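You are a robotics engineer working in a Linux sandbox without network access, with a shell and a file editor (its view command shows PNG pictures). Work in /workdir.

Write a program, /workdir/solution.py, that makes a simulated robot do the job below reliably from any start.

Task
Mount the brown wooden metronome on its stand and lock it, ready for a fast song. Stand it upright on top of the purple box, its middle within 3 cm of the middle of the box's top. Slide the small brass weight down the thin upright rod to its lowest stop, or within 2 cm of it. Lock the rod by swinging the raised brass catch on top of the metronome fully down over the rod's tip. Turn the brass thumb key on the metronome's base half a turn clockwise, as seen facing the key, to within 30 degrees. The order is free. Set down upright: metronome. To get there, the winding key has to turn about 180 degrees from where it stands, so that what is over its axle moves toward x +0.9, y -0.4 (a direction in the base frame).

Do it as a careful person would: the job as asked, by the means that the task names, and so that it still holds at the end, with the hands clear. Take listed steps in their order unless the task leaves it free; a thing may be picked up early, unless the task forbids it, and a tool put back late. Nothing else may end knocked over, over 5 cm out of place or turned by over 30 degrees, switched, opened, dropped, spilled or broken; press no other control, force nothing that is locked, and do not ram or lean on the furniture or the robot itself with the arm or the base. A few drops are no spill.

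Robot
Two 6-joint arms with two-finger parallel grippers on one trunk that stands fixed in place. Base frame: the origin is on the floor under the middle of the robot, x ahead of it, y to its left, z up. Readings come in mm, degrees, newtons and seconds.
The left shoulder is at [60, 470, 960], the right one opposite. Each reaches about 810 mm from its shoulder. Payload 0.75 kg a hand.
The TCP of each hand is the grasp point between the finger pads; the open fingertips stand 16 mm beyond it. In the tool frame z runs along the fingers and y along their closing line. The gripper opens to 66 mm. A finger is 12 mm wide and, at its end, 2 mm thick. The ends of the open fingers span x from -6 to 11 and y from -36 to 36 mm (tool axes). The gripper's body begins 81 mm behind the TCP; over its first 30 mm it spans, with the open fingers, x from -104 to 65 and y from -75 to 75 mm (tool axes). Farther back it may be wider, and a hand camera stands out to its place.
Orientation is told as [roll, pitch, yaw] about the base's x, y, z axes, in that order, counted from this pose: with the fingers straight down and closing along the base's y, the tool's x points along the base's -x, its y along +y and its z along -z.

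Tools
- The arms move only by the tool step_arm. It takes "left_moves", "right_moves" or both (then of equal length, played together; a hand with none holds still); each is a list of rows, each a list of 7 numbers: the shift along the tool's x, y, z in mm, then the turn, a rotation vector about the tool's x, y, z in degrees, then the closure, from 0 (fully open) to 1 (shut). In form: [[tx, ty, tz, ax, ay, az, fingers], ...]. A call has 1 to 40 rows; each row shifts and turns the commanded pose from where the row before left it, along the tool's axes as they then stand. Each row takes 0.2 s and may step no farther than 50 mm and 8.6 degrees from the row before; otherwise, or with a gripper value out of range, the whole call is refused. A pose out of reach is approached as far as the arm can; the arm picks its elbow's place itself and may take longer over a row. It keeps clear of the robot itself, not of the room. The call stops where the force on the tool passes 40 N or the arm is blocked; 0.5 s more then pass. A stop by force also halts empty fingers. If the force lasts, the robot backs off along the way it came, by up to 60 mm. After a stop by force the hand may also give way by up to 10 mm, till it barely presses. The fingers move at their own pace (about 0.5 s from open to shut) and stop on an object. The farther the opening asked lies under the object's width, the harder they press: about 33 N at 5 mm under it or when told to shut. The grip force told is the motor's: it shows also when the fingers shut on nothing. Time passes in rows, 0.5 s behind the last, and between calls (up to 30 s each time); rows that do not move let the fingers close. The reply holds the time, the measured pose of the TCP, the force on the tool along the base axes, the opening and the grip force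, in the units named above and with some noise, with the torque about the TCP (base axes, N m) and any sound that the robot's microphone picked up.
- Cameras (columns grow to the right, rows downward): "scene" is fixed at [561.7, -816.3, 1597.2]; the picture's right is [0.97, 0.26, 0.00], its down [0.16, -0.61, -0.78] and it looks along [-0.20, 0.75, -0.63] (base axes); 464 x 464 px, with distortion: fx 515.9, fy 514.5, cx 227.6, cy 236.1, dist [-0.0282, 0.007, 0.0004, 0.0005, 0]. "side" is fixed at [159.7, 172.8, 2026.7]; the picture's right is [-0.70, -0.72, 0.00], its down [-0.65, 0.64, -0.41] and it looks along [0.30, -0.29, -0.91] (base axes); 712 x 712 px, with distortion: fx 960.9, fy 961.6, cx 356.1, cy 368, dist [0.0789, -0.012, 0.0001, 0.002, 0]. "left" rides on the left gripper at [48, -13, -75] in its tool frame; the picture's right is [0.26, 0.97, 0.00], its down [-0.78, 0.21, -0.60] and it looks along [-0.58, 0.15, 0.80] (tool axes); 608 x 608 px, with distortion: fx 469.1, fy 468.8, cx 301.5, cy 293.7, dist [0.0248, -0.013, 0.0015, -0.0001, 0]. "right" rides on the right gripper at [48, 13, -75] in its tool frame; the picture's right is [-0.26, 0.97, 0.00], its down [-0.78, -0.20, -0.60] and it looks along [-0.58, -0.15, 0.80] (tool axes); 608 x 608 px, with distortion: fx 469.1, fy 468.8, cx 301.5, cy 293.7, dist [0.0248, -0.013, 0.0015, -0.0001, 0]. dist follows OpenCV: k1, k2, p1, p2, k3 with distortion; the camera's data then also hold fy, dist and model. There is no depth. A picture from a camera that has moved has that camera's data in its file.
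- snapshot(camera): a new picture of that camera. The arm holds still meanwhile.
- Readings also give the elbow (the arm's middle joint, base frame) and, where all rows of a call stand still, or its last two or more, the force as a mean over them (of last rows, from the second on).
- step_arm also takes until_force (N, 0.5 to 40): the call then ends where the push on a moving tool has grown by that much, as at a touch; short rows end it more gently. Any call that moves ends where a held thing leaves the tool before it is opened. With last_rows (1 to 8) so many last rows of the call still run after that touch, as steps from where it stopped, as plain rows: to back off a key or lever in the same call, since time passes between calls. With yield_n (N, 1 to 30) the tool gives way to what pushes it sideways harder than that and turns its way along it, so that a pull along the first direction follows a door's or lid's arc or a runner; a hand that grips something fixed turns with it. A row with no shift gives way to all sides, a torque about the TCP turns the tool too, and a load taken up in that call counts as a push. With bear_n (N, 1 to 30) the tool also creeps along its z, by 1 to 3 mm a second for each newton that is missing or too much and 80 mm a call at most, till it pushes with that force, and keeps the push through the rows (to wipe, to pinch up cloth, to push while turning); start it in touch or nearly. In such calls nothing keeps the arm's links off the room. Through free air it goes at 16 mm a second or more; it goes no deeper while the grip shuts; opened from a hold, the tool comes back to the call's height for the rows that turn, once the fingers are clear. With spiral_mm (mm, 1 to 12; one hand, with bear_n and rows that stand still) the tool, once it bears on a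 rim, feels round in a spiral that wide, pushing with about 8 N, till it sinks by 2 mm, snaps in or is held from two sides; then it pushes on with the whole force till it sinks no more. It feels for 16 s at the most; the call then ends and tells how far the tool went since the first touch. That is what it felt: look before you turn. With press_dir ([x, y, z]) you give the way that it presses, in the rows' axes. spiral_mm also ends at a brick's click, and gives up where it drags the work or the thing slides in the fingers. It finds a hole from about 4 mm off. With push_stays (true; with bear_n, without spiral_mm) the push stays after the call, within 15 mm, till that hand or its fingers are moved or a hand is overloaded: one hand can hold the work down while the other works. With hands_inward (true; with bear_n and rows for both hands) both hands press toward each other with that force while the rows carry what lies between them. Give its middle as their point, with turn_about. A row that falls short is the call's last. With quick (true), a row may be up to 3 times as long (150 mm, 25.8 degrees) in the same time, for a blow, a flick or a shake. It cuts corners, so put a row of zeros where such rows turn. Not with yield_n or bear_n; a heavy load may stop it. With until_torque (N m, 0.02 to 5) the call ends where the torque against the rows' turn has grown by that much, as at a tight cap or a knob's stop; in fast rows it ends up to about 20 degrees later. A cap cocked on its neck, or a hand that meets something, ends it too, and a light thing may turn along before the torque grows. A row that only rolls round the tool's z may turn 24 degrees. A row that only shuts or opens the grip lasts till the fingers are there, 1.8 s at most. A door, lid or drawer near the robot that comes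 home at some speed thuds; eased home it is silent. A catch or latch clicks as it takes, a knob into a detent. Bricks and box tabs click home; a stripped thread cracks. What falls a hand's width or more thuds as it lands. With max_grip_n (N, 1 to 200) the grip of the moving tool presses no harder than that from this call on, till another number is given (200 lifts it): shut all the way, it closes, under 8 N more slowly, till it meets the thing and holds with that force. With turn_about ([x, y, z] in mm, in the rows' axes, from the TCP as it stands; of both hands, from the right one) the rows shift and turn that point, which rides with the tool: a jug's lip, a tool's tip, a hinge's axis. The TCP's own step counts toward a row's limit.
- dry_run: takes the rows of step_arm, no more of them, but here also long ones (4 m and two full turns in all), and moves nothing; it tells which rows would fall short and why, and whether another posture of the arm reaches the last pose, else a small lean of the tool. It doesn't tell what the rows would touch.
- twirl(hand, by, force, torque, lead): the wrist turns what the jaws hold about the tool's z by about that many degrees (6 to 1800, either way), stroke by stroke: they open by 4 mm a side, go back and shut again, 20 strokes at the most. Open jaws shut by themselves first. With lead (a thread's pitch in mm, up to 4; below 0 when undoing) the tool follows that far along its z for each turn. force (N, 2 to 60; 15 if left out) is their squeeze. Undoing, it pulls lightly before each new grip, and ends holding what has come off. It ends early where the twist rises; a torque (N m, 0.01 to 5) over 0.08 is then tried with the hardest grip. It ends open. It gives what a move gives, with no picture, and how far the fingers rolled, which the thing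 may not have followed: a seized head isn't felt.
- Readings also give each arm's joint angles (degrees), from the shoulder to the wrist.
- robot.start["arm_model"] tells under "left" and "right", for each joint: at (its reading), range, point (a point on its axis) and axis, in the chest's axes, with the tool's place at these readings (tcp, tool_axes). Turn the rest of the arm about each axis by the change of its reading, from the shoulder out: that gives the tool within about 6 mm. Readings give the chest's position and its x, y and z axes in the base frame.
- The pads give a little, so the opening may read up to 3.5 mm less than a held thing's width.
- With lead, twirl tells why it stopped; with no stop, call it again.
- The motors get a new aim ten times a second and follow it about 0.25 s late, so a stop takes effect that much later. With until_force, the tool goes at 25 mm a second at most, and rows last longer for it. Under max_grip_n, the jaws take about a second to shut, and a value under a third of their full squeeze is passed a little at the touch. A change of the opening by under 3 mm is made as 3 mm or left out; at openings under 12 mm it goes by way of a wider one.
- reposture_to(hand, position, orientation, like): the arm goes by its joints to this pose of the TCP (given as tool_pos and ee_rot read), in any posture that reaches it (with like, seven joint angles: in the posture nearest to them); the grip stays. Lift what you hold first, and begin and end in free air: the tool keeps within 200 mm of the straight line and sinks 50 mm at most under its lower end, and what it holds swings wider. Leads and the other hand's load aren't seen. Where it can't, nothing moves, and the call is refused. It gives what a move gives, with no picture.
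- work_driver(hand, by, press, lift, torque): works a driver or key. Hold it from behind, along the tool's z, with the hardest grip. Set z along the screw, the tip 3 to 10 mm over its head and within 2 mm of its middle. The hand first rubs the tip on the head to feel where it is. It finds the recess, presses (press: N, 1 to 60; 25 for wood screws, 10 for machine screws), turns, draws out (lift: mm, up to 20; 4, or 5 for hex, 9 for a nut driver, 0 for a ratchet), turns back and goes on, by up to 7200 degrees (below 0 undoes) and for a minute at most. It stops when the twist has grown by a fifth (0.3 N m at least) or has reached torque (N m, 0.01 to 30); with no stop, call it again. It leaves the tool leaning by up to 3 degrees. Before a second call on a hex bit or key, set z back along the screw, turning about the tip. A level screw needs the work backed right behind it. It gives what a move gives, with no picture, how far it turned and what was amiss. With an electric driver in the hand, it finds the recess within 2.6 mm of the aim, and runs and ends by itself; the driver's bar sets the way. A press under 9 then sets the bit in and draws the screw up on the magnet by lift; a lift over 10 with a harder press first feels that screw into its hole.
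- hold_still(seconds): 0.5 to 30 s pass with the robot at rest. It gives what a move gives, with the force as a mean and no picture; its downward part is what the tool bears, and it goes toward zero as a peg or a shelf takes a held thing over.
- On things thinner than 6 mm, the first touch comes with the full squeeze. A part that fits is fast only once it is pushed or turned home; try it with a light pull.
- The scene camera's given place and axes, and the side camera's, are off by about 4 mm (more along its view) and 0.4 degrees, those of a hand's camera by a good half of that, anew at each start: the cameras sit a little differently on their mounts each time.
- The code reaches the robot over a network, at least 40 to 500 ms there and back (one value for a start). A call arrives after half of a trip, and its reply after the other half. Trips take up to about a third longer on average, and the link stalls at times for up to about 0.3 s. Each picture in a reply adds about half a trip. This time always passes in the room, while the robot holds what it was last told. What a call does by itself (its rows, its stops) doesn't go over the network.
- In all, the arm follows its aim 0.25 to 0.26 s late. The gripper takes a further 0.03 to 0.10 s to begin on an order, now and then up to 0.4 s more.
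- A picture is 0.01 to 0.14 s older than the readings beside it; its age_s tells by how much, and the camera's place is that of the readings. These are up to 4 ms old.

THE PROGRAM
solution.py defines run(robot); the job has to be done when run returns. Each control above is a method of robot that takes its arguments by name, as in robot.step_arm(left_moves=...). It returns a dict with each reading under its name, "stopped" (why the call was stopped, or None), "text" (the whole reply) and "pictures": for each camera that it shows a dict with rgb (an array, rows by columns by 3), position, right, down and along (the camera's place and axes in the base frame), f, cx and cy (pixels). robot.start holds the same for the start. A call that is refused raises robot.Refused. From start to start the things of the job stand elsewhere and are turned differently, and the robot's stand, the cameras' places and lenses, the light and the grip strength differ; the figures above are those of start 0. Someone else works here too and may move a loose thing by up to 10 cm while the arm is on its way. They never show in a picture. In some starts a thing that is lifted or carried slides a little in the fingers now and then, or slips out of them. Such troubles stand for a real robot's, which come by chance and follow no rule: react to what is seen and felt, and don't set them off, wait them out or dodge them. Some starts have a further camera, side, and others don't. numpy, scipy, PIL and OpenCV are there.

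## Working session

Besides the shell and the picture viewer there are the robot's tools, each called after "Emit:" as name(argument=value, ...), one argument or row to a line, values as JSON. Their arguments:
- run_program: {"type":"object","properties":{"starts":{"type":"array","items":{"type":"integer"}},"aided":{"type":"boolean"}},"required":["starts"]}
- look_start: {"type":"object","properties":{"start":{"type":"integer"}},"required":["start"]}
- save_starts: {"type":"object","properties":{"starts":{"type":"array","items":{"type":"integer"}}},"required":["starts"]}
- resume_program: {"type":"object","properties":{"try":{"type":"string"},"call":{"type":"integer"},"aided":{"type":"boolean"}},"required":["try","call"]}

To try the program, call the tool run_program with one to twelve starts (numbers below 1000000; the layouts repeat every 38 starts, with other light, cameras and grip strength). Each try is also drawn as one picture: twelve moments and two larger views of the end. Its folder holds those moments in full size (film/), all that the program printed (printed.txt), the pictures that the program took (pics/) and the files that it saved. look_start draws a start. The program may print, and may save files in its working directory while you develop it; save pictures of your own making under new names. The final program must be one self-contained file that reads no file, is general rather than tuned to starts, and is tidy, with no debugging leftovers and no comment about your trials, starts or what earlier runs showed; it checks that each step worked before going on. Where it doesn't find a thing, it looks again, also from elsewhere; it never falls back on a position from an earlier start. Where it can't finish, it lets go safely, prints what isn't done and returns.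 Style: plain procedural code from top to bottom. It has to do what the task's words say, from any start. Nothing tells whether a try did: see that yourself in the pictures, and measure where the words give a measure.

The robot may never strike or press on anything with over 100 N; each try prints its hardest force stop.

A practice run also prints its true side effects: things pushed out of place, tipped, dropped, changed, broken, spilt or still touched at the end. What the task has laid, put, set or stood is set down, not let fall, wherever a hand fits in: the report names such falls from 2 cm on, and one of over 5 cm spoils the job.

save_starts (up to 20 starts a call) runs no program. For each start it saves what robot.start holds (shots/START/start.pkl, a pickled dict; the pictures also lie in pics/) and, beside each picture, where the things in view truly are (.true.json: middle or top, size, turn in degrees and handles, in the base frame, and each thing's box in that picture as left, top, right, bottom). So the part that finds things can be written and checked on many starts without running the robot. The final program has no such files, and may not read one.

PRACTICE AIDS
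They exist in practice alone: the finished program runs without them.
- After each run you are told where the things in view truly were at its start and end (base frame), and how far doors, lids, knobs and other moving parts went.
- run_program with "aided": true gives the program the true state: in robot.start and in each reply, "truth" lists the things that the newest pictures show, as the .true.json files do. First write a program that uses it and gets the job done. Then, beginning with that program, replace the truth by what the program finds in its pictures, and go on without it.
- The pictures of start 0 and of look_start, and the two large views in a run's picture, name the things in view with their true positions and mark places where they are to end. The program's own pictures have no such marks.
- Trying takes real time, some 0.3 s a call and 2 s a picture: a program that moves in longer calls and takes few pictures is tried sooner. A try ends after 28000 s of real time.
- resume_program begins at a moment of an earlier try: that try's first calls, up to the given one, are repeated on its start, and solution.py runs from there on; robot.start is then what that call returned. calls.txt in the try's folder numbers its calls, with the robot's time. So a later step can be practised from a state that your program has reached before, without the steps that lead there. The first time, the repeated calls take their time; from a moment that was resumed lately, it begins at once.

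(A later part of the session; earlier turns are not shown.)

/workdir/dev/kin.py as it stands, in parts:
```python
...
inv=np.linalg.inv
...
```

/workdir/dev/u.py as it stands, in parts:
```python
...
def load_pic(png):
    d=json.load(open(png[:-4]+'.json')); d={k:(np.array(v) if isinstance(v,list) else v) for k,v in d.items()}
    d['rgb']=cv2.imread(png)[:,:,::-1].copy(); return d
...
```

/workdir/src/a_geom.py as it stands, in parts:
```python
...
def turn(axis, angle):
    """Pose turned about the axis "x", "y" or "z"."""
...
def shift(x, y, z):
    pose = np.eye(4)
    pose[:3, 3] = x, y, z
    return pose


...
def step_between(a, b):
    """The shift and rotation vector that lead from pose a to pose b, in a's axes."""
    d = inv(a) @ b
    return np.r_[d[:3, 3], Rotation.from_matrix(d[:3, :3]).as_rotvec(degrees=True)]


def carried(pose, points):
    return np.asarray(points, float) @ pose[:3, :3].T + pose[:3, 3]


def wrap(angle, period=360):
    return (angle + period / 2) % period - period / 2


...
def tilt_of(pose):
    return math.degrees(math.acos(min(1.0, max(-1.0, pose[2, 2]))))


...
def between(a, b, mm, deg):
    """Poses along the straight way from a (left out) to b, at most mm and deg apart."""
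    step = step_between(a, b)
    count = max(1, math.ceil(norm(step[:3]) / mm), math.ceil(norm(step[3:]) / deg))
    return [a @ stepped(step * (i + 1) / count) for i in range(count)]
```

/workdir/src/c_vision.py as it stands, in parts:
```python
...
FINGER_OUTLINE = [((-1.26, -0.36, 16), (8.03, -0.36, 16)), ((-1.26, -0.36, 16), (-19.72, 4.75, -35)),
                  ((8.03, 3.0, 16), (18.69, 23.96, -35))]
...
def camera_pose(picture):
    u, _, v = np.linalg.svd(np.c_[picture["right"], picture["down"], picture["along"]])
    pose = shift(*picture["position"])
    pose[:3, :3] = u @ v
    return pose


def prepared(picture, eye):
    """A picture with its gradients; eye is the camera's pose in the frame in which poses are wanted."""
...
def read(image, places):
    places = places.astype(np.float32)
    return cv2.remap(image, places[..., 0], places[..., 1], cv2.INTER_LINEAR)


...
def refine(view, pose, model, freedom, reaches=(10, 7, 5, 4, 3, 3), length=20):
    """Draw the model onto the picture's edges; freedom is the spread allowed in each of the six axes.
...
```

View /workdir/start0/pics/000_side.png

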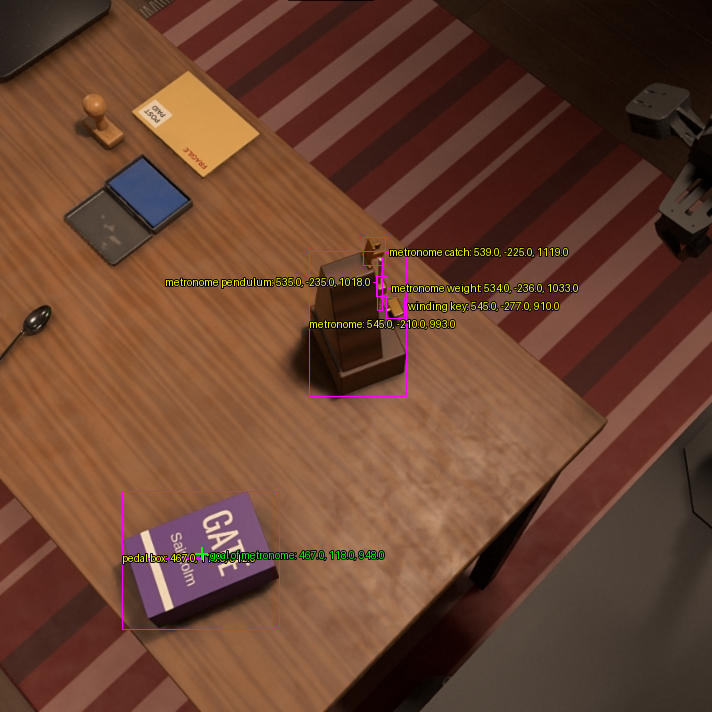

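```bash
cd /workdir; ls runs/003_start0 runs/003_start0/pics | head -60; python lay.py; cat tile.py; cat shots/0/pics/000_side.true.json | head -c 2500
```

```text
runs/003_start0:
calls.txt
film
film.png
pics
printed.txt
solution.py

runs/003_start0/pics:
000_left.json
000_left.png
000_right.json
000_right.png
000_scene.json
000_scene.png
000_side.json
000_side.png
003_right.json
003_right.png
006_right.json
006_right.png
008_right.json
008_right.png
010_right.json
010_right.png
0 M [545.0, -210.0, 993.0] [110.0, 90.0, 225.0] -22.0 | B [('pedal box', [467.0, 118.0, 912.0], [95.0, 150.0, 65.0], 158.0)] | w 45.0 c 80.0 k -0.0 p 0.0 chest [0.1, -0.1, 960.0] ['scene', 'right', 'left', 'side'] []
1 M [473.0, -122.0, 993.0] [110.0, 90.0, 225.0] 128.0 | B [('pedal box', [532.0, 164.0, 912.0], [95.0, 150.0, 65.0], 23.0)] | w 45.0 c 80.0 k -0.0 p 0.0 chest [-0.0, -0.1, 960.0] ['scene', 'right', 'left', 'side'] []
2 M [459.0, 6.0, 993.0] [110.0, 90.0, 225.0] -99.0 | B [('pedal box', [625.0, -15.0, 912.0], [95.0, 150.0, 65.0], 19.0)] | w 45.0 c 80.0 k -0.0 p None chest [0.1, 0.2, 959.9] ['scene', 'right', 'left', 'side'] []
3 M [491.0, -171.0, 993.0] [110.0, 90.0, 225.0] 120.0 | B [('pedal box', [452.0, -13.0, 912.0], [95.0, 150.0, 65.0], -88.0)] | w 45.0 c 80.0 k -0.0 p 0.0 chest [-0.0, -0.2, 959.9] ['scene', 'right', 'left', 'side'] []
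4 M [396.0, -116.0, 993.0] [110.0, 90.0, 225.0] -30.0 | B [('pedal box', [571.0, 78.0, 912.0], [95.0, 150.0, 65.0], -102.0)] | w 45.0 c 80.0 k -0.0 p 0.0 chest [-0.2, -0.1, 960.2] ['scene', 'right', 'left', 'side'] []
5 M [382.0, -125.0, 993.0] [110.0, 90.0, 225.0] -108.0 | B [('pedal box', [609.0, -24.0, 912.0], [95.0, 150.0, 65.0], -67.0)] | w 45.0 c 80.0 k -0.0 p 0.0 chest [-0.1, -0.0, 960.0] ['scene', 'right', 'left', 'side'] []
6 M [524.0, -205.0, 993.0] [110.0, 90.0, 225.0] 81.0 | B [('pedal box', [544.0, 77.0, 912.0], [95.0, 150.0, 65.0], 13.0)] | w 45.0 c 80.0 k -0.0 p 0.0 chest [-0.1, 0.0, 960.0] ['scene', 'right', 'left', 'side'] []
7 M [362.0, -154.0, 993.0] [110.0, 90.0, 225.0] 134.0 | B [('pedal box', [568.0, 75.0, 912.0], [95.0, 150.0, 65.0], -27.0)] | w 45.0 c 80.0 k -0.0 p 0.0 chest [0.1, -0.1, 959.9] ['scene', 'right', 'left', 'side'] []
8 M [416.0, 1.0, 993.0] [110.0, 90.0, 225.0] 65.0 | B [('pedal box', [565.0, 62.0, 912.0], [95.0, 150.0, 65.0], 167.0)] | w 45.0 c 80.0 k -0.0 p None chest [-0.2, 0.0, 960.0] ['scene', 'right', 'left', 'side'] []
9 M [362.0, -190.0, 993.0] [110.0, 90.0, 225.0] -138.0 | B [('pedal box', [527.0, 121.0, 912.0], [95.0, 150.0, 65.0], 40.0)] | w 45.0 c 80.0 k -0.0 p 0.0 chest [0.1, -0.0, 960.0] ['scene', 'right', 'left', 'side'] []
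10 M [436.0, 34.0, 993.0] [110.0, 90.0, 225.0] 144.0 | B [('pedal box', [573.0, 137.0, 912.0], [95.0, 150.0, 65.0], 4.0)] | w 45.0 c 80.0 k -0.0 p None chest [0.1, -0.0, 959.9] ['scene', 'right', 'left', 'side'] []
11 M [439.0, -131.0, 993.0] [110.0, 90.0, 225.0] -145.0 | B [('pedal box', [545.0, 57.0, 912.0], [95.0, 150.0, 65.0], -41.0)] | w 45.0 c 80.0 k -0.0 p 0.0 chest [-0.1, 0.1, 959.9] ['scene', 'right', 'left', 'side'] []
12 M [511.0, -174.0, 993.0] [110.0, 90.0, 225.0] -108.0 | B [('pedal box', [630.0, 183.0, 912.0], [95.0, 150.0, 65.0], 5.0)] | w 45.0 c 80.0 k -0.0 p 0.0 chest [0.2, 0.1, 960.1] ['scene', 'right', 'left', 'side'] []
13 M [423.0, 4.0, 993.0] [110.0, 90.0, 225.0] 25.0 | B [('pedal box', [552.0, 290.0, 912.0], [95.0, 150.0, 65.0], 22.0)] | w 45.0 c 80.0 k -0.0 p None chest [0.1, 0.1, 960.0] ['scene', 'right', 'left', 'side'] []
14 M [557.0, -126.0, 993.0] [110.0, 90.0, 225.0] 42.0 | B [('pedal box', [485.0, 183.0, 912.0], [95.0, 150.0, 65.0], 140.0)] | w 45.0 c 80.0 k -0.0 p 0.0 chest [0.0, -0.1, 960.0] ['scene', 'right', 'left', 'side'] []
15 M [481.0, -130.0, 993.0] [110.0, 90.0, 225.0] -94.0 | B [('pedal box', [447.0, 119.0, 912.0], [95.0, 150.0, 65.0], 126.0)] | w 45.0 c 80.0 k -0.0 p 0.0 chest [-0.1, -0.1, 959.9] ['scene', 'right', 'left', 'side'] []
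16 M [495.0, -17.0, 993.0] [110.0, 90.0, 225.0] -6.0 | B [('pedal box', [584.0, 316.0, 912.0], [95.0, 150.0, 65.0], 117.0)] | w 45.0 c 80.0 k -0.0 p None chest [0.1, -0.0, 960.0] ['scene', 'right', 'left', 'side'] []
17 M [307.0, -113.0, 993.0] [110.0, 90.0, 225.0] 14.0 | B [('pedal box', [440.0, 76.0, 912.0], [95.0, 150.0, 65.0], -103.0)] | w 45.0 c 80.0 k -0.0 p -0.0 chest [0.0, -0.1, 960.0] ['scene', 'right', 'left', 'side'] []
18 M [415.0, -115.0, 993.0] [110.0, 90.0, 225.0] 145.0 | B [('pedal box', [586.0, 73.0, 912.0], [95.0, 150.0, 65.0], -48.0)] | w 45.0 c 80.0 k -0.0 p 0.0 chest [0.1, -0.1, 960.0] ['scene', 'right', 'left', 'side'] []
19 M [402.0, -68.0, 993.0] [110.0, 90.0, 225.0] 57.0 | B [('pedal box', [703.0, 112.0, 912.0], [95.0, 150.0, 65.0], -66.0)] | w 45.0 c 80.0 k -0.0 p -0.0 chest [0.2, 0.1, 960.0] ['scene', 'right', 'left', 'side'] []
20 M [474.0, 13.0, 993.0] [110.0, 90.0, 225.0] 156.0 | B [('pedal box', [614.0, 194.0, 912.0], [95.0, 150.0, 65.0], -91.0)] | w 45.0 c 80.0 k -0.0 p None chest [0.1, -0.1, 960.1] ['scene', 'right', 'left', 'side'] []
21 M [381.0, -130.0, 993.0] [110.0, 90.0, 225.0] -123.0 | B [('pedal box', [556.0, 92.0, 912.0], [95.0, 150.0, 65.0], 114.0)] | w 45.0 c 80.0 k -0.0 p 0.0 chest [-0.0, -0.1, 960.0] ['scene', 'right', 'left', 'side'] []
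22 M [340.0, -68.0, 993.0] [110.0, 90.0, 225.0] 92.0 | B [('pedal box', [619.0, 123.0, 912.0], [95.0, 150.0, 65.0], -157.0)] | w 45.0 c 80.0 k -0.0 p 0.0 chest [0.0, -0.0, 960.0] ['scene', 'right', 'left', 'side'] []
23 M [336.0, -21.0, 993.0] [110.0, 90.0, 225.0] 81.0 | B [('pedal box', [556.0, 63.0, 912.0], [95.0, 150.0, 65.0], -7.0)] | w 45.0 c 80.0 k -0.0 p None chest [-0.0, 0.0, 959.8] ['scene', 'right', 'left', 'side'] []
24 M [445.0, -59.0, 993.0] [110.0, 90.0, 225.0] 109.0 | B [('pedal box', [507.0, 227.0, 912.0], [95.0, 150.0, 65.0], -176.0)] | w 45.0 c 80.0 k -0.0 p None chest [-0.0, 0.0, 960.0] ['scene', 'right', 'left', 'side'] []
25 M [409.0, -66.0, 993.0] [110.0, 90.0, 225.0] -42.0 | B [('pedal box', [612.0, 41.0, 912.0], [95.0, 150.0, 65.0], -12.0)] | w 45.0 c 80.0 k -0.0 p 0.0 chest [0.1, 0.0, 960.1] ['scene', 'right', 'left', 'side'] []
26 M [471.0, -83.0, 993.0] [110.0, 90.0, 225.0] -9.0 | B [('pedal box', [482.0, 84.0, 912.0], [95.0, 150.0, 65.0], 7.0)] | w 45.0 c 80.0 k -0.0 p 0.0 chest [0.1, 0.0, 959.9] ['scene', 'right', 'left', 'side'] []
27 M [541.0, 50.0, 993.0] [110.0, 90.0, 225.0] -39.0 | B [('pedal box', [497.0, 204.0, 912.0], [95.0, 150.0, 65.0], 91.0)] | w 45.0 c 80.0 k -0.0 p None chest [-0.2, 0.1, 960.0] ['scene', 'right', 'left', 'side'] []
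28 M [373.0, 37.0, 993.0] [110.0, 90.0, 225.0] -137.0 | B [('pedal box', [677.0, 83.0, 912.0], [95.0, 150.0, 65.0], 167.0)] | w 45.0 c 80.0 k -0.0 p 0.0 chest [0.1, 0.0, 959.9] ['scene', 'right', 'left', 'side'] []
29 M [515.0, -126.0, 993.0] [110.0, 90.0, 225.0] -178.0 | B [('pedal box', [502.0, 219.0, 912.0], [95.0, 150.0, 65.0], 61.0)] | w 45.0 c 80.0 k -0.0 p None chest [-0.1, 0.0, 960.0] ['scene', 'right', 'left', 'side'] []
30 M [388.0, -33.0, 993.0] [110.0, 90.0, 225.0] -67.0 | B [('pedal box', [548.0, 168.0, 912.0], [95.0, 150.0, 65.0], -131.0)] | w 45.0 c 80.0 k -0.0 p 0.0 chest [0.1, -0.0, 960.0] ['scene', 'right', 'left', 'side'] []
31 M [505.0, -20.0, 993.0] [110.0, 90.0, 225.0] 25.0 | B [('pedal box', [550.0, 382.0, 912.0], [95.0, 150.0, 65.0], -178.0)] | w 45.0 c 80.0 k -0.0 p None chest [0.0, 0.0, 960.1] ['scene', 'right', 'left', 'side'] []
32 M [504.0, -230.0, 993.0] [110.0, 90.0, 225.0] 120.0 | B [('pedal box', [572.0, 20.0, 912.0], [95.0, 150.0, 65.0], 106.0)] | w 45.0 c 80.0 k -0.0 p 0.0 chest [-0.1, -0.0, 959.9] ['scene', 'right', 'left', 'side'] []
33 M [353.0, -22.0, 993.0] [110.0, 90.0, 225.0] 96.0 | B [('pedal box', [502.0, -12.0, 912.0], [95.0, 150.0, 65.0], 93.0)] | w 45.0 c 80.0 k -0.0 p None chest [0.0, -0.2, 959.6] ['scene', 'right', 'left', 'side'] []
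34 M [384.0, -115.0, 993.0] [110.0, 90.0, 225.0] -116.0 | B [('pedal box', [431.0, 95.0, 912.0], [95.0, 150.0, 65.0], 43.0)] | w 45.0 c 80.0 k -0.0 p 0.0 chest [-0.1, -0.1, 960.0] ['scene', 'right', 'left', 'side'] []
35 M [464.0, -33.0, 993.0] [110.0, 90.0, 225.0] 81.0 | B [('pedal box', [616.0, 11.0, 912.0], [95.0, 150.0, 65.0], 150.0)] | w 45.0 c 80.0 k -0.0 p None chest [0.1, 0.0, 960.0] ['scene', 'right', 'left', 'side'] []
36 M [433.0, -51.0, 993.0] [110.0, 90.0, 225.0] 37.0 | B [('pedal box', [649.0, 123.0, 912.0], [95.0, 150.0, 65.0], 97.0)] | w 45.0 c 80.0 k -0.0 p 0.0 chest [0.0, -0.1, 960.0] ['scene', 'right', 'left', 'side'] []
37 M [372.0, -130.0, 993.0] [110.0, 90.0, 225.0] 164.0 | B [('pedal box', [587.0, -52.0, 912.0], [95.0, 150.0, 65.0], 138.0)] | w 45.0 c 80.0 k -0.0 p 0.0 chest [-0.1, 0.1, 960.0] ['scene', 'right', 'left', 'side'] []

0 [('scene', [562.0, -816.0, 1597.0], (464, 464), 515.9), ('side', [160.0, 173.0, 2027.0], (712, 712), 960.9)] (608, 608, 3) 469.1 [300.7, -469.4, 1158.2] [0.2, 0.4, -0.1]
1 [('scene', [993.0, 16.0, 1876.0], (464, 464), 374.4), ('side', [416.0, 89.0, 2075.0], (712, 712), 960.9)] (608, 608, 3) 469.1 [300.5, -469.7, 1158.1] [0.1, 0.4, 0.0]
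2 [('scene', [-88.0, -789.0, 2038.0], (464, 464), 603.4), ('side', [111.0, -148.0, 2023.0], (712, 712), 960.9)] (608, 608, 3) 469.1 [300.5, -470.3, 1158.6] [-0.1, 0.3, 0.1]
3 [('scene', [1423.0, 1084.0, 1986.0], (464, 464), 603.4), ('side', [781.0, 390.0, 2326.0], (712, 712), 960.9)] (608, 608, 3) 469.1 [300.6, -469.7, 1158.5] [0.1, 0.3, -0.1]
4 [('scene', [-103.0, -453.0, 1795.0], (464, 464), 603.4), ('side', [295.0, -1.0, 2065.0], (712, 712), 858.6)] (608, 608, 3) 469.1 [300.5, -470.5, 1158.2] [-0.1, 0.4, 0.2]
5 [('scene', [844.0, 782.0, 2003.0], (464, 464), 603.4), ('side', [5.0, 156.0, 1994.0], (712, 712), 743.5)] (608, 608, 3) 469.1 [300.7, -470.7, 1158.0] [-0.1, 0.4, -0.3]
6 [('scene', [1322.0, -31.0, 1622.0], (464, 464), 422.4), ('side', [609.0, 180.0, 2078.0], (712, 712), 960.9)] (608, 608, 3) 469.1 [300.7, -470.1, 1158.1] [-0.1, 0.4, -0.2]
7 [('scene', [819.0, 585.0, 1716.0], (464, 464), 481.5), ('side', [708.0, -76.0, 2010.0], (712, 712), 554.7)] (608, 608, 3) 469.1 [300.6, -469.9, 1157.8] [0.0, 0.4, -0.2]
8 [('scene', [618.0, -687.0, 1725.0], (464, 464), 550.2), ('side', [635.0, -134.0, 2032.0], (712, 712), 582.6)] (608, 608, 3) 469.1 [300.7, -470.2, 1158.5] [-0.1, 0.3, -0.1]
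9 [('scene', [918.0, -19.0, 1822.0], (464, 464), 343.0), ('side', [346.0, 185.0, 2043.0], (712, 712), 910.8)] (608, 608, 3) 469.1 [300.4, -470.4, 1158.3] [-0.1, 0.4, -0.1]
10 [('scene', [1057.0, 486.0, 1601.0], (464, 464), 420.4), ('side', [580.0, 87.0, 2057.0], (712, 712), 750.0)] (608, 608, 3) 469.1 [300.4, -469.7, 1158.6] [0.1, 0.3, -0.2]
11 [('scene', [981.0, 252.0, 1768.0], (464, 464), 368.0), ('side', [358.0, 138.0, 2058.0], (712, 712), 960.9)] (608, 608, 3) 469.1 [300.5, -470.3, 1157.9] [-0.1, 0.4, 0.1]
12 [('scene', [753.0, 718.0, 1611.0], (464, 464), 442.5), ('side', [313.0, 209.0, 2049.0], (712, 712), 822.9)] (608, 608, 3) 469.1 [300.9, -470.3, 1157.5] [-0.1, 0.5, -0.1]
13 [('scene', [998.0, 390.0, 1744.0], (464, 464), 398.1), ('side', [506.0, -85.0, 2068.0], (712, 712), 770.8)] (608, 608, 3) 469.1 [300.3, -470.1, 1158.4] [0.0, 0.4, -0.2]
14 [('scene', [1793.0, -651.0, 2052.0], (464, 464), 603.4), ('side', [685.0, -32.0, 2086.0], (712, 712), 521.9)] (608, 608, 3) 469.1 [300.8, -470.4, 1158.3] [-0.2, 0.4, -0.2]
15 [('scene', [284.0, -665.0, 1781.0], (464, 464), 603.4), ('side', [-3.0, -98.0, 2012.0], (712, 712), 547.3)] (608, 608, 3) 469.1 [300.5, -470.0, 1158.0] [0.0, 0.5, 0.2]
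16 [('scene', [1041.0, -1350.0, 1981.0], (464, 464), 603.4), ('side', [385.0, -290.0, 2040.0], (712, 712), 960.9)] (608, 608, 3) 469.1 [300.5, -470.2, 1158.7] [-0.1, 0.3, 0.1]
17 [('scene', [1032.0, -1215.0, 2028.0], (464, 464), 603.4), ('side', [546.0, 96.0, 2028.0], (712, 712), 869.4)] (608, 608, 3) 469.1 [300.2, -470.0, 1158.5] [0.1, 0.4, -0.2]
18 [('scene', [586.0, 768.0, 1644.0], (464, 464), 541.6), ('side', [733.0, 39.0, 2024.0], (712, 712), 566.9)] (608, 608, 3) 469.1 [300.9, -470.1, 1158.6] [-0.1, 0.3, -0.2]
19 [('scene', [922.0, -501.0, 1812.0], (464, 464), 551.7), ('side', [472.0, 342.0, 2031.0], (712, 712), 883.4)] (608, 608, 3) 469.1 [300.3, -470.2, 1157.8] [-0.1, 0.5, 0.1]
20 [('scene', [-84.0, 394.0, 1810.0], (464, 464), 484.1), ('side', [807.0, -76.0, 2019.0], (712, 712), 587.8)] (608, 608, 3) 469.1 [300.5, -469.9, 1158.3] [0.1, 0.4, -0.2]
21 [('scene', [-179.0, -360.0, 1838.0], (464, 464), 603.4), ('side', [221.0, 101.0, 2055.0], (712, 712), 960.9)] (608, 608, 3) 469.1 [300.6, -469.6, 1158.5] [0.1, 0.3, -0.1]
22 [('scene', [335.0, -685.0, 1763.0], (464, 464), 592.8), ('side', [520.0, -64.0, 2060.0], (712, 712), 946.4)] (608, 608, 3) 469.1 [300.4, -469.9, 1158.0] [-0.1, 0.4, 0.2]
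23 [('scene', [889.0, 280.0, 1836.0], (464, 464), 376.5), ('side', [482.0, -479.0, 2316.0], (712, 712), 960.9)] (608, 608, 3) 469.1 [300.4, -469.5, 1158.5] [0.0, 0.3, 0.1]
24 [('scene', [1010.0, 517.0, 1622.0], (464, 464), 428.5), ('side', [647.0, 124.0, 2035.0], (712, 712), 567.3)] (608, 608, 3) 469.1 [300.6, -469.8, 1158.1] [0.1, 0.4, -0.1]
25 [('scene', [218.0, -553.0, 1874.0], (464, 464), 560.8), ('side', [68.0, 54.0, 2021.0], (712, 712), 529.7)] (608, 608, 3) 469.1 [300.4, -469.9, 1158.6] [0.1, 0.3, 0.2]
26 [('scene', [96.0, -552.0, 1834.0], (464, 464), 460.5), ('side', [146.0, 30.0, 2043.0], (712, 712), 960.9)] (608, 608, 3) 469.1 [300.7, -469.9, 1158.4] [0.0, 0.3, -0.1]
27 [('scene', [-134.0, 487.0, 1730.0], (464, 464), 533.5), ('side', [232.0, -84.0, 2057.0], (712, 712), 960.9)] (608, 608, 3) 469.1 [300.6, -469.5, 1158.3] [0.1, 0.3, -0.1]
28 [('scene', [76.0, 562.0, 1823.0], (464, 464), 481.8), ('side', [184.0, -41.0, 2050.0], (712, 712), 960.9)] (608, 608, 3) 469.1 [300.5, -470.2, 1158.2] [-0.1, 0.4, 0.1]
29 [('scene', [874.0, 987.0, 1806.0], (464, 464), 603.4), ('side', [440.0, 77.0, 2073.0], (712, 712), 960.9)] (608, 608, 3) 469.1 [300.4, -469.9, 1158.2] [0.1, 0.3, -0.1]
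30 [('scene', [-71.0, -437.0, 1857.0], (464, 464), 603.4), ('side', [-116.0, 139.0, 2332.0], (712, 712), 780.5)] (608, 608, 3) 469.1 [300.3, -470.1, 1158.5] [-0.2, 0.4, 0.2]
31 [('scene', [1062.0, -14.0, 1894.0], (464, 464), 394.5), ('side', [295.0, -319.0, 2063.0], (712, 712), 960.9)] (608, 608, 3) 469.1 [300.2, -469.7, 1158.3] [0.1, 0.4, 0.0]
32 [('scene', [276.0, 679.0, 1780.0], (464, 464), 603.4), ('side', [423.0, 177.0, 2075.0], (712, 712), 960.9)] (608, 608, 3) 469.1 [300.3, -470.6, 1157.9] [-0.1, 0.4, -0.3]
33 [('scene', [306.0, 791.0, 1623.0], (464, 464), 603.4), ('side', [699.0, -20.0, 1994.0], (712, 712), 539.6)] (608, 608, 3) 469.1 [300.2, -470.5, 1158.4] [-0.1, 0.3, -0.1]
34 [('scene', [-517.0, -795.0, 1790.0], (464, 464), 603.4), ('side', [6.0, -1.0, 2038.0], (712, 712), 540.4)] (608, 608, 3) 469.1 [300.2, -470.5, 1158.4] [-0.1, 0.3, 0.0]
35 [('scene', [1072.0, 411.0, 1725.0], (464, 464), 424.4), ('side', [712.0, -88.0, 2047.0], (712, 712), 572.3)] (608, 608, 3) 469.1 [300.4, -470.3, 1158.3] [-0.1, 0.4, 0.2]
36 [('scene', [1051.0, -138.0, 1863.0], (464, 464), 393.8), ('side', [495.0, -366.0, 2013.0], (712, 712), 937.5)] (608, 608, 3) 469.1 [300.8, -470.4, 1158.1] [-0.1, 0.3, 0.0]
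37 [('scene', [1003.0, 216.0, 1817.0], (464, 464), 381.6), ('side', [234.0, 328.0, 1998.0], (712, 712), 960.9)] (608, 608, 3) 469.1 [300.5, -469.8, 1158.1] [0.1, 0.4, 0.2]
import cv2, numpy as np, sys, os
# tile.py out cols size gamma files...
out,cols,sz,g=sys.argv[1],int(sys.argv[2]),int(sys.argv[3]),float(sys.argv[4])
ims=[]
for f in sys.argv[5:]:
    im=cv2.imread(f); im=cv2.resize(im,(sz,int(sz*im.shape[0]/im.shape[1])),interpolation=cv2.INTER_CUBIC if sz>im.shape[1] else cv2.INTER_AREA)
    im=(255*(im/255.)**g).astype(np.uint8)
    cv2.putText(im,os.path.basename(f)[:-4],(5,18),0,0.6,(0,255,0),2); ims.append(im)
while len(ims)%cols: ims.append(np.zeros_like(ims[0]))
cv2.imwrite(out,np.vstack([np.hstack(ims[i:i+cols]) for i in range(0,len(ims),cols)]))
{"time_s": 0.0, "things": [{"name": "metronome", "centre": [545.0, -210.0, 993.0], "size": [110.0, 90.0, 225.0], "yaw": -22.0, "tilt": 0, "foot_top_z": [880.0, 1105.0], "box": [309, 251, 406, 396]}, {"name": "pedal box", "centre": [467.0, 118.0, 912.0], "size": [95.0, 150.0, 65.0], "yaw": 158.0, "tilt": 0, "foot_top_z": [880.0, 945.0], "box": [122, 491, 279, 629]}, {"name": "metronome weight", "centre": [534.0, -236.0, 1033.0], "handles": [[534.0, -238.0, 1033.0]], "moves": "slides", "axis": [0.0, 0.0, 1.0], "now": 45.0, "shut_open": [0.0, 90.0], "box": [376, 276, 387, 296]}, {"name": "metronome catch", "centre": [539.0, -225.0, 1119.0], "handles": [[539.0, -224.0, 1132.0]], "moves": "turns", "axis": [-0.93, 0.38, 0.0], "pivot": [541.0, -219.0, 1103.0], "now": 80.0, "shut_open": [0.0, 80.0], "box": [363, 237, 385, 265]}, {"name": "winding key", "centre": [545.0, -277.0, 910.0], "handles": [[544.0, -280.0, 910.0]], "moves": "turns", "axis": [0.38, 0.93, 0.0], "pivot": [551.0, -261.0, 910.0], "now": -0.0, "shut_open":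 [0.0, 360.0], "box": [386, 297, 404, 318]}, {"name": "metronome pendulum", "centre": [535.0, -235.0, 1018.0], "moves": "turns", "axis": [0.38, 0.93, 0.0], "pivot": [535.0, -235.0, 935.0], "now": 0.0, "shut_open": [-28.0, 28.0], "box": [377, 257, 382, 310]}]}
```

```bash
cd /workdir; ls runs/004_start4/pics/*.png | head -30; python tile.py pics/t.png 4 400 0.6 $(ls runs/004_start4/pics/*.png | grep -v 000_ | head -12)
```

```text
runs/004_start4/pics/000_left.png
runs/004_start4/pics/000_right.png
runs/004_start4/pics/000_scene.png
runs/004_start4/pics/000_side.png
runs/004_start4/pics/002_right.png
runs/004_start4/pics/005_right.png
runs/004_start4/pics/008_right.png
runs/004_start4/pics/011_right.png
runs/004_start4/pics/013_right.png
runs/004_start4/pics/016_right.png
runs/004_start4/pics/020_right.png
runs/004_start4/pics/025_left.png
runs/004_start4/pics/027_left.png
runs/004_start4/pics/030_left.png
runs/004_start4/pics/032_left.png
runs/004_start4/pics/035_left.png
runs/004_start4/pics/037_left.png
runs/004_start4/pics/040_left.png
```

View /workdir/pics/t.png

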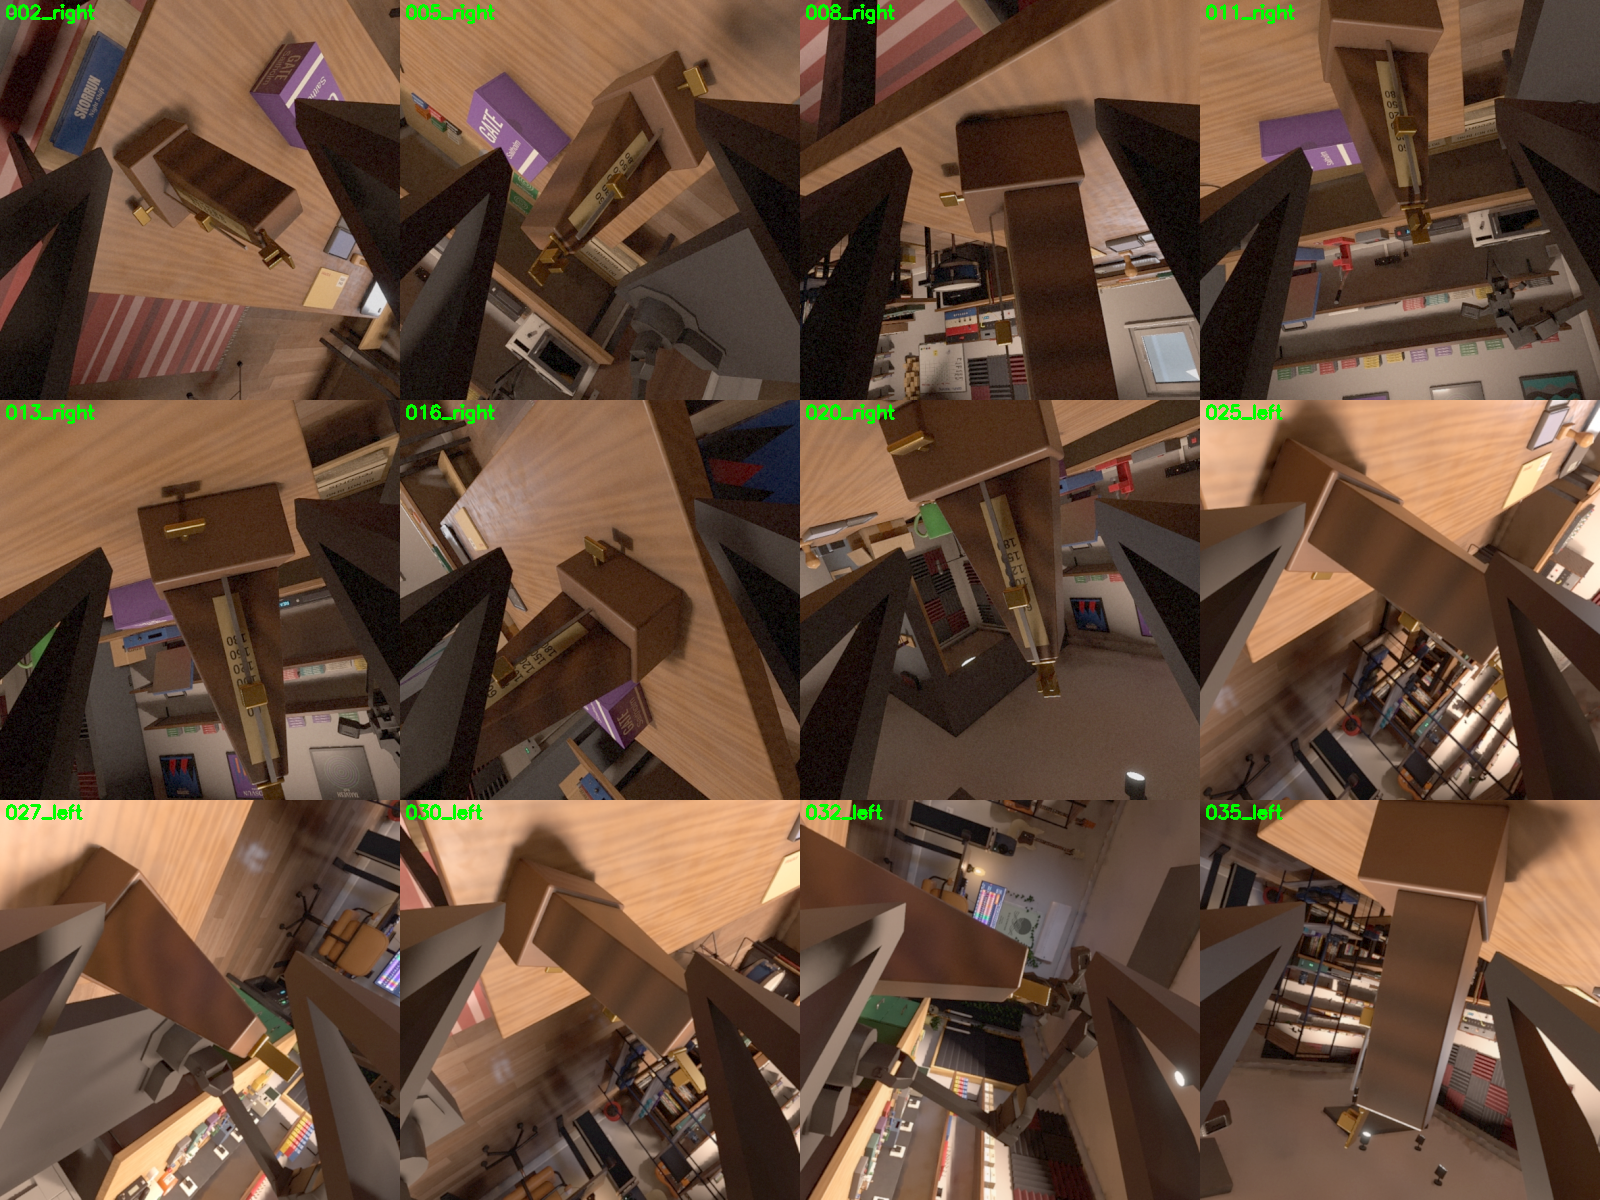

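```bash
cd /workdir; cat > src/b_motion.py <<'EOF'


# ---------------------------------------------------------------- the arms' geometry

UPPER_ARM, FOREARM, HAND_LENGTH, ELBOW_BEND = 305.9, 300.0, 200.0, 11.31
JOINT_LIMITS = np.array([(-172, 172), (-100, 68), (12, 172), (-172, 172), (-102, 122), (-173, 173)])
FINGERS_DOWN = np.diag([-1.0, 1.0, -1.0, 1.0])
HAND_BALLS = np.array(
    [(2, side * y, z, r) for side in (-1, 1) for y, z, r in ((35, 10, 8), (38, -10, 12), (42, -35, 18), (46, -62, 24))]
    + [(x, y, -100, 25) for x in (-15, 20) for y in (-52, -18, 18, 52)]
    + [(46, 0, -88, 22), (-50, 0, -110, 28), (-80, 0, -105, 28), (0, 0, -140, 42), (0, 0, -195, 42)])


def shoulder(hand):
    return np.array([60.0, -470.0 * MIRROR[hand], 960.0])


def aimed(azimuth, pitch, roll=0.0):
    """Tool turned so that its fingers point along azimuth and pitch down; at roll 0 its camera is below."""
    return turn("z", azimuth) @ turn("y", 90 + pitch) @ turn("z", roll)


def elbow_pose(hand, joints):
    return (shift(*shoulder(hand)) @ turn("z", MIRROR[hand] * joints[0]) @ turn("y", joints[1] + ELBOW_BEND)
            @ shift(0, 0, UPPER_ARM) @ turn("y", joints[2] - ELBOW_BEND))


def tool_pose(hand, joints):
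    return (elbow_pose(hand, joints) @ shift(0, 0, FOREARM) @ turn("z", MIRROR[hand] * joints[3])
            @ turn("y", joints[4]) @ turn("z", MIRROR[hand] * joints[5]) @ shift(0, 0, HAND_LENGTH))


def postures(hand, pose):
    """The joint angles that reach a pose, whatever their limits."""
    wrist = pose[:3, 3] - HAND_LENGTH * pose[:3, 2] - shoulder(hand)
    span = norm(wrist)
    if not 60 < span < UPPER_ARM + FOREARM:
        return []
    heading = math.degrees(math.atan2(wrist[1], wrist[0]))
    lean = math.degrees(math.atan2(math.hypot(wrist[0], wrist[1]), wrist[2]))
    upper = lean - math.degrees(math.acos((UPPER_ARM ** 2 + span ** 2 - FOREARM ** 2) / (2 * UPPER_ARM * span)))
    lower = lean + math.degrees(math.acos((FOREARM ** 2 + span ** 2 - UPPER_ARM ** 2) / (2 * FOREARM * span)))
    m = (turn("z", heading) @ turn("y", lower)).T[:3, :3] @ pose[:3, :3]
    twist, roll = math.degrees(math.atan2(m[1, 2], m[0, 2])), math.degrees(math.atan2(m[2, 1], -m[2, 0]))
    side = MIRROR[hand]
    return [np.array([side * heading, upper - ELBOW_BEND, lower - upper + ELBOW_BEND, side * wrap(twist + flip),
                      tilt_of(m) * (-1 if flip else 1), side * wrap(roll + flip)]) for flip in (0, 180)]


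def within_limits(joints, margin=0):
    return bool(np.all(joints > JOINT_LIMITS[:, 0] + margin) and np.all(joints < JOINT_LIMITS[:, 1] - margin))


def joint_path(hand, poses, joints, margin=0):
    """Joint angles along poses, going on smoothly from the given ones; None where the arm can't follow."""
    path = []
    for pose in poses:
        nearest = min(postures(hand, pose), key=lambda q: abs(q - joints).sum(), default=None)
        if nearest is None or not within_limits(nearest, margin) or abs(nearest - joints).max() > 50:
            return None
        joints = nearest
        path.append(joints)
    return path


def clearance(hand, joints, obstacles):
    """The least room between the arm and the table or the obstacles, each a pose and two corners."""
    elbow, tool = elbow_pose(hand, joints), tool_pose(hand, joints)
    centres = np.r_[carried(tool, HAND_BALLS[:, :3]), carried(elbow, np.linspace((0, 0, 0), (0, 0, FOREARM), 7))]
    radii = np.r_[HAND_BALLS[:, 3], np.full(7, 40)]
    room = (centres[:, 2] - radii).min() - TABLE_Z
    for pose, low, high in obstacles:
        local = carried(inv(pose), centres)
        room = min(room, (norm(np.maximum(0, np.maximum(low - local, local - high)), axis=1) - radii).min())
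    return room


def joint_line(hand, a, b):
    """Joint angles from a (left out) to b, in steps that fit one row each."""
    poses = [tool_pose(hand, q) for q in np.linspace(a, b, 9)]
    steps = 8 * np.array([step_between(p, n) for p, n in zip(poses, poses[1:])])
    count = math.ceil(max(1, norm(steps[:, :3], axis=1).max() / 35, norm(steps[:, 3:], axis=1).max() / 7.5,
                          abs(b - a).max() / 12))
    return list(np.linspace(a, b, count + 1)[1:])


def route(hand, a, b, obstacles):
    """A free way between two postures, drawing the arm in and up as far as needed."""
    def drawn_in(joints, amount):
        return np.r_[joints[0], max(joints[1] - amount, min(joints[1], -65)),
                     min(joints[2] + 0.8 * amount, max(joints[2], 135)), joints[3:]]

    needed = min(45, clearance(hand, a, obstacles) - 2, clearance(hand, b, obstacles) - 2)
    amounts = (0, 12, 25, 45, 70)
    for first, last in sorted(((i, j) for i in amounts for j in amounts), key=sum):
        stops = [a, drawn_in(a, first), drawn_in(b, last), b]
        path = [q for u, v in zip(stops, stops[1:]) if abs(u - v).max() > 0 for q in joint_line(hand, u, v)]
        if all(clearance(hand, q, obstacles) >= needed for q in path):
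            return path
    return None


# ---------------------------------------------------------------- moving

def new_arm(hand, reading):
    """What is known of an arm: its command, its readings and how its joints trail the command."""
    arm = {"hand": hand, "aim": shift(300, -470 * MIRROR[hand], 1160) @ FINGERS_DOWN, "closure": 0.0,
           "side": np.zeros(6), "trail": np.zeros((2, 6))}
    take_reading(arm, reading)
    return arm


def take_reading(arm, reading):
    hand = arm["hand"]
    arm["pose"] = shift(*reading[hand + "_tool_pos"])
    arm["pose"][:3, :3] = Rotation.from_euler("xyz", reading[hand + "_ee_rot"], degrees=True).as_matrix()
    arm["pose"] = arm["pose"] @ FINGERS_DOWN
    arm["joints"] = np.delete(np.array(reading[hand + "_joint angles"], float), 2)
    arm["gap"] = reading[hand + "_finger_gap"]


def present_joints(arm):
    exact = joint_path(arm["hand"], [arm["pose"]], arm["joints"], -6)
    return exact[0] if exact and abs(exact[0] - arm["joints"]).max() < 8 else arm["joints"]


def lead(arm, joints, side):
    """How far the command must lie ahead of each soft joint; side is -1 to 1 for the way it last moved."""
    lever = UPPER_ARM * math.sin(math.radians(joints[1] + ELBOW_BEND)) + FOREARM * math.sin(math.radians(joints[1] + joints[2]))
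    falling = np.array([-0.3, -lever / 175, -0.8, -0.3, -0.4, -0.3]) + arm["trail"][0]
    rising = np.array([0.3, 0.5 - lever / 550, 0.35, 0.5, 0.4, 0.3]) + arm["trail"][1]
    return falling + (rising - falling) * (side + 1) / 2


def send(robot, arm, poses):
    """Command these poses, one a row; tells whether the arm went all the way."""
    rows = []
    for pose in poses:
        for part in between(arm["aim"], pose, 49, 8.5):
            rows.append([float(v) for v in step_between(arm["aim"], part)] + [arm["closure"]])
            arm["aim"] = part
    for first in range(0, len(rows), 40):
        reading = robot.step_arm(**{arm["hand"] + "_moves": rows[first:first + 40]})
        take_reading(arm, reading)
        if reading["stopped"]:
            print("The", arm["hand"], "arm was stopped:", reading["stopped"])
            arm["side"] = np.zeros(6)
            arm["aim"] = tool_pose(arm["hand"], arm["joints"] + lead(arm, arm["joints"], arm["side"]))
            return False
    return True


def follow(robot, arm, path, learn=True):
    """Go along joint angles, leading each joint by its lag; in free air the lag is learnt on the way."""
    poses, last = [], present_joints(arm)
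    for joints in path:
        arm["side"] = np.clip(arm["side"] + (joints - last) / 0.06, -1, 1)
        poses.append(tool_pose(arm["hand"], joints + lead(arm, joints, arm["side"])))
        last = joints
    if not send(robot, arm, poses + poses[-1:]):
        return False
    if learn:
        miss = np.clip(last - present_joints(arm), -1, 1) * (abs(arm["side"]) > 0.99)
        miss[[3, 5]] *= abs(last[4]) > 10
        arm["trail"] += 0.7 * miss * np.array([arm["side"] < 0, arm["side"] > 0])
    return True


def glide(robot, arm, stops, mm=12, deg=4, learn=True):
    """Go in straight lines through the poses in stops."""
    poses = [arm["pose"]]
    for stop in stops:
        poses += between(poses[-1], stop, mm, deg)
    path = joint_path(arm["hand"], poses[1:], arm["joints"], -1)
    return path is not None and follow(robot, arm, path, learn)


def settle(robot, arm, pose, within=1.5, mm=12):
    """Go straight to a pose in free air, and correct until the readings agree."""
    for _ in range(4):
        if not glide(robot, arm, [pose], mm):
            return False
        if norm(step_between(arm["pose"], pose)[:3]) < within:
            break
    return True


def travel(robot, arm, joints, obstacles):
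    path = route(arm["hand"], arm["joints"], joints, obstacles)
    return path is not None and (not path or follow(robot, arm, path))


def set_gap(robot, arm, gap):
    arm["closure"] = 1 - gap / 66
    return send(robot, arm, [arm["aim"]] * 2)
EOF
cat >> src/c_vision.py <<'EOF'


# ---------------------------------------------------------------- the hands' cameras

def on_both_fingers(points, gap):
    points = np.asarray(points, float) + (0, gap / 2, 0)
    return np.array([points, points * (1, -1, 1)])


def fit_mount(picture, told):
    """Where the camera truly sits on the hand, from the outline of the open fingers."""
    view = prepared(picture, told)
    model = {"edges": on_both_fingers(FINGER_OUTLINE, 66).reshape(-1, 2, 3)}
    fits = [refine(view, shift(*start), model, (2, 1.5, 2.5, 0.2, 0.2, 0.2), (14, 9, 6, 4, 3, 3))
            for start in np.r_[np.zeros((1, 3)), 3 * np.eye(3), -3 * np.eye(3)]]
    best = max(fits, key=lambda fit: fit["share"] - 0.003 * norm(fit["pose"][:3, 3]))
    return {"mount": inv(best["pose"]) @ told, "share": best["share"]}
EOF
cat > dev/t9.py <<'EOF'
exec(open('u.py').read())
for s in [4,13,20,26]:
    st=pickle.load(open(f'../shots/{s}/start.pkl','rb'))
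    for h in HANDS:
        arm=new_arm(h,st); told=inv(arm['pose'])@camera_pose(st['pictures'][h]); out=f'{s} {h} '
        for f in sorted(glob.glob(f'../runs/004_start{s}/pics/*_{h}.png')):
            t=time.time(); r=fit_mount(load_pic(f),told); d=(r['mount']-told)[:3,3]
            out+=f"\n   {r['share']:.2f} {d.round(1)} {step_between(told,r['mount'])[3:].round(2)}"
        print(out,round(time.time()-t,2))
EOF
cd dev; python t9.py
```

```text
4 left 
   0.95 [ 2.6 -0.5 -3.2] [ 0.02 -0.01 -0.15]
   0.88 [ 2.6 -0.7 -3.4] [-0.01  0.08 -0.12]
   0.85 [ 2.7 -0.7 -3.9] [ 0.    0.06 -0.14]
   0.85 [ 2.6 -0.5 -3.6] [ 0.02 -0.02 -0.05]
   0.93 [ 2.7 -0.7 -4.2] [ 0.02  0.03 -0.2 ]
   0.88 [ 2.8 -0.6 -3.8] [ 0.01 -0.   -0.22]
   0.87 [ 2.7 -0.6 -3.6] [ 0.06  0.05 -0.11]
   0.94 [ 2.6 -0.5 -3.5] [ 0.04  0.04 -0.14] 0.1
4 right 
   0.91 [ 0.8 -0.1 -4.4] [ 0.    0.03 -0.24]
   0.97 [ 0.7 -0.1 -4.2] [-0.01 -0.01 -0.27]
   0.91 [ 0.8  0.  -4.3] [-0.02 -0.02 -0.21]
   0.93 [ 0.7 -0.1 -4.1] [-0.   -0.   -0.23]
   0.94 [ 0.7  0.1 -4.3] [-0.02 -0.07 -0.19]
   0.86 [ 0.8  0.1 -4.3] [-0.06 -0.06 -0.19]
   0.96 [ 0.7  0.1 -4.5] [ 0.03 -0.02 -0.14]
   0.91 [ 0.8  0.1 -4.5] [-0.01 -0.05 -0.19] 0.09
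13 left 
   0.98 [1.6 0.9 1.3] [ 0.03 -0.02  0.26]
   0.80 [1.7 0.6 1. ] [-0.04  0.06  0.17]
   0.84 [1.7 0.7 0.9] [-0.01  0.    0.19]
   0.88 [1.6 0.7 1.1] [0.02 0.   0.17]
   0.87 [1.8 0.9 1. ] [ 0.03 -0.07  0.23]
   0.93 [1.5 0.7 1.3] [0.   0.07 0.15]
   0.89 [1.7 0.6 1. ] [-0.02  0.06  0.18]
   0.88 [1.6 0.6 1.1] [0.01 0.07 0.12] 0.09
13 right 
   0.92 [-2.9  0.7  2.4] [0.03 0.05 0.09]
   0.95 [-2.8  0.8  2.3] [0.02 0.03 0.1 ]
   0.91 [-2.8  0.7  2.5] [0.01 0.05 0.07]
   0.94 [-2.9  0.7  2.4] [0.04 0.06 0.03]
   0.97 [-2.9  0.7  2.6] [0.01 0.04 0.09]
   0.94 [-3.   0.8  2.5] [0.05 0.01 0.08]
   0.86 [-2.8  0.6  2.3] [-0.    0.1   0.02]
   0.83 [-2.8  0.8  2.4] [-0.03  0.04  0.08] 0.1
20 left 
   0.99 [ 0.3 -1.6 -2.6] [ 0.1   0.03 -0.13]
   0.85 [ 0.3 -2.  -2.9] [ 0.05  0.16 -0.23]
   0.78 [ 0.4 -1.6 -3. ] [ 0.06 -0.02 -0.16]
   0.85 [ 0.3 -1.8 -3.1] [ 0.12  0.07 -0.23]
   0.87 [ 0.3 -1.8 -2.7] [ 0.07  0.09 -0.22]
   0.84 [ 0.4 -1.7 -3.2] [ 0.06  0.05 -0.09]
   0.95 [ 0.4 -1.8 -2.7] [ 0.05  0.07 -0.16]
   0.83 [ 0.5 -1.7 -2.8] [ 0.05  0.04 -0.19] 0.1
20 right 
   0.87 [-0.7  0.9 -0.3] [-0.01  0.03 -0.01]
   0.95 [-0.6  0.9 -0.3] [-0.1   0.04  0.04]
   0.91 [-0.6  1.  -0.5] [-0.06  0.04  0.06]
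   0.90 [-0.6  0.7 -0.8] [-0.01  0.18 -0.03]
   0.89 [-0.6  1.  -0.3] [-0.11  0.02  0.08]
   0.93 [-0.6  0.8 -0.3] [-0.06  0.1   0.03]
   0.86 [-0.6  1.  -0.4] [-0.06  0.03  0.05]
   0.96 [-0.7  1.  -0.2] [-0.09  0.02  0.05] 0.07
26 left 
   0.93 [-1.1  1.2  2. ] [-0.01  0.08 -0.25]
   0.90 [-1.1  1.1  2. ] [-0.02  0.13 -0.3 ]
   0.93 [-1.   1.2  1.5] [ 0.01  0.1  -0.17]
   0.94 [-1.1  1.1  1.7] [ 0.02  0.09 -0.22]
   0.85 [-1.1  1.2  1.5] [ 0.03  0.12 -0.14]
   0.86 [-1.1  1.2  1.8] [-0.02  0.06 -0.28]
   0.85 [-1.2  1.2  1.7] [ 0.06  0.04 -0.22]
   0.89 [-1.1  1.1  1.7] [ 0.01  0.09 -0.27] 0.07
26 right 
   0.95 [-3.1 -0.1  2.5] [0.06 0.12 0.11]
   0.98 [-3.   0.1  2.7] [0.01 0.07 0.15]
   0.92 [-3.1  0.1  2.5] [0.06 0.05 0.13]
   0.90 [-3.   0.1  2.6] [0.04 0.08 0.16]
   0.96 [-3.   0.1  2.7] [0.   0.06 0.15]
   0.91 [-3.   0.1  2.5] [0.03 0.02 0.15]
   0.84 [-3.   0.2  2.3] [0.1  0.06 0.2 ]
   0.94 [-3.1  0.1  2.4] [0.11 0.01 0.07] 0.06
```

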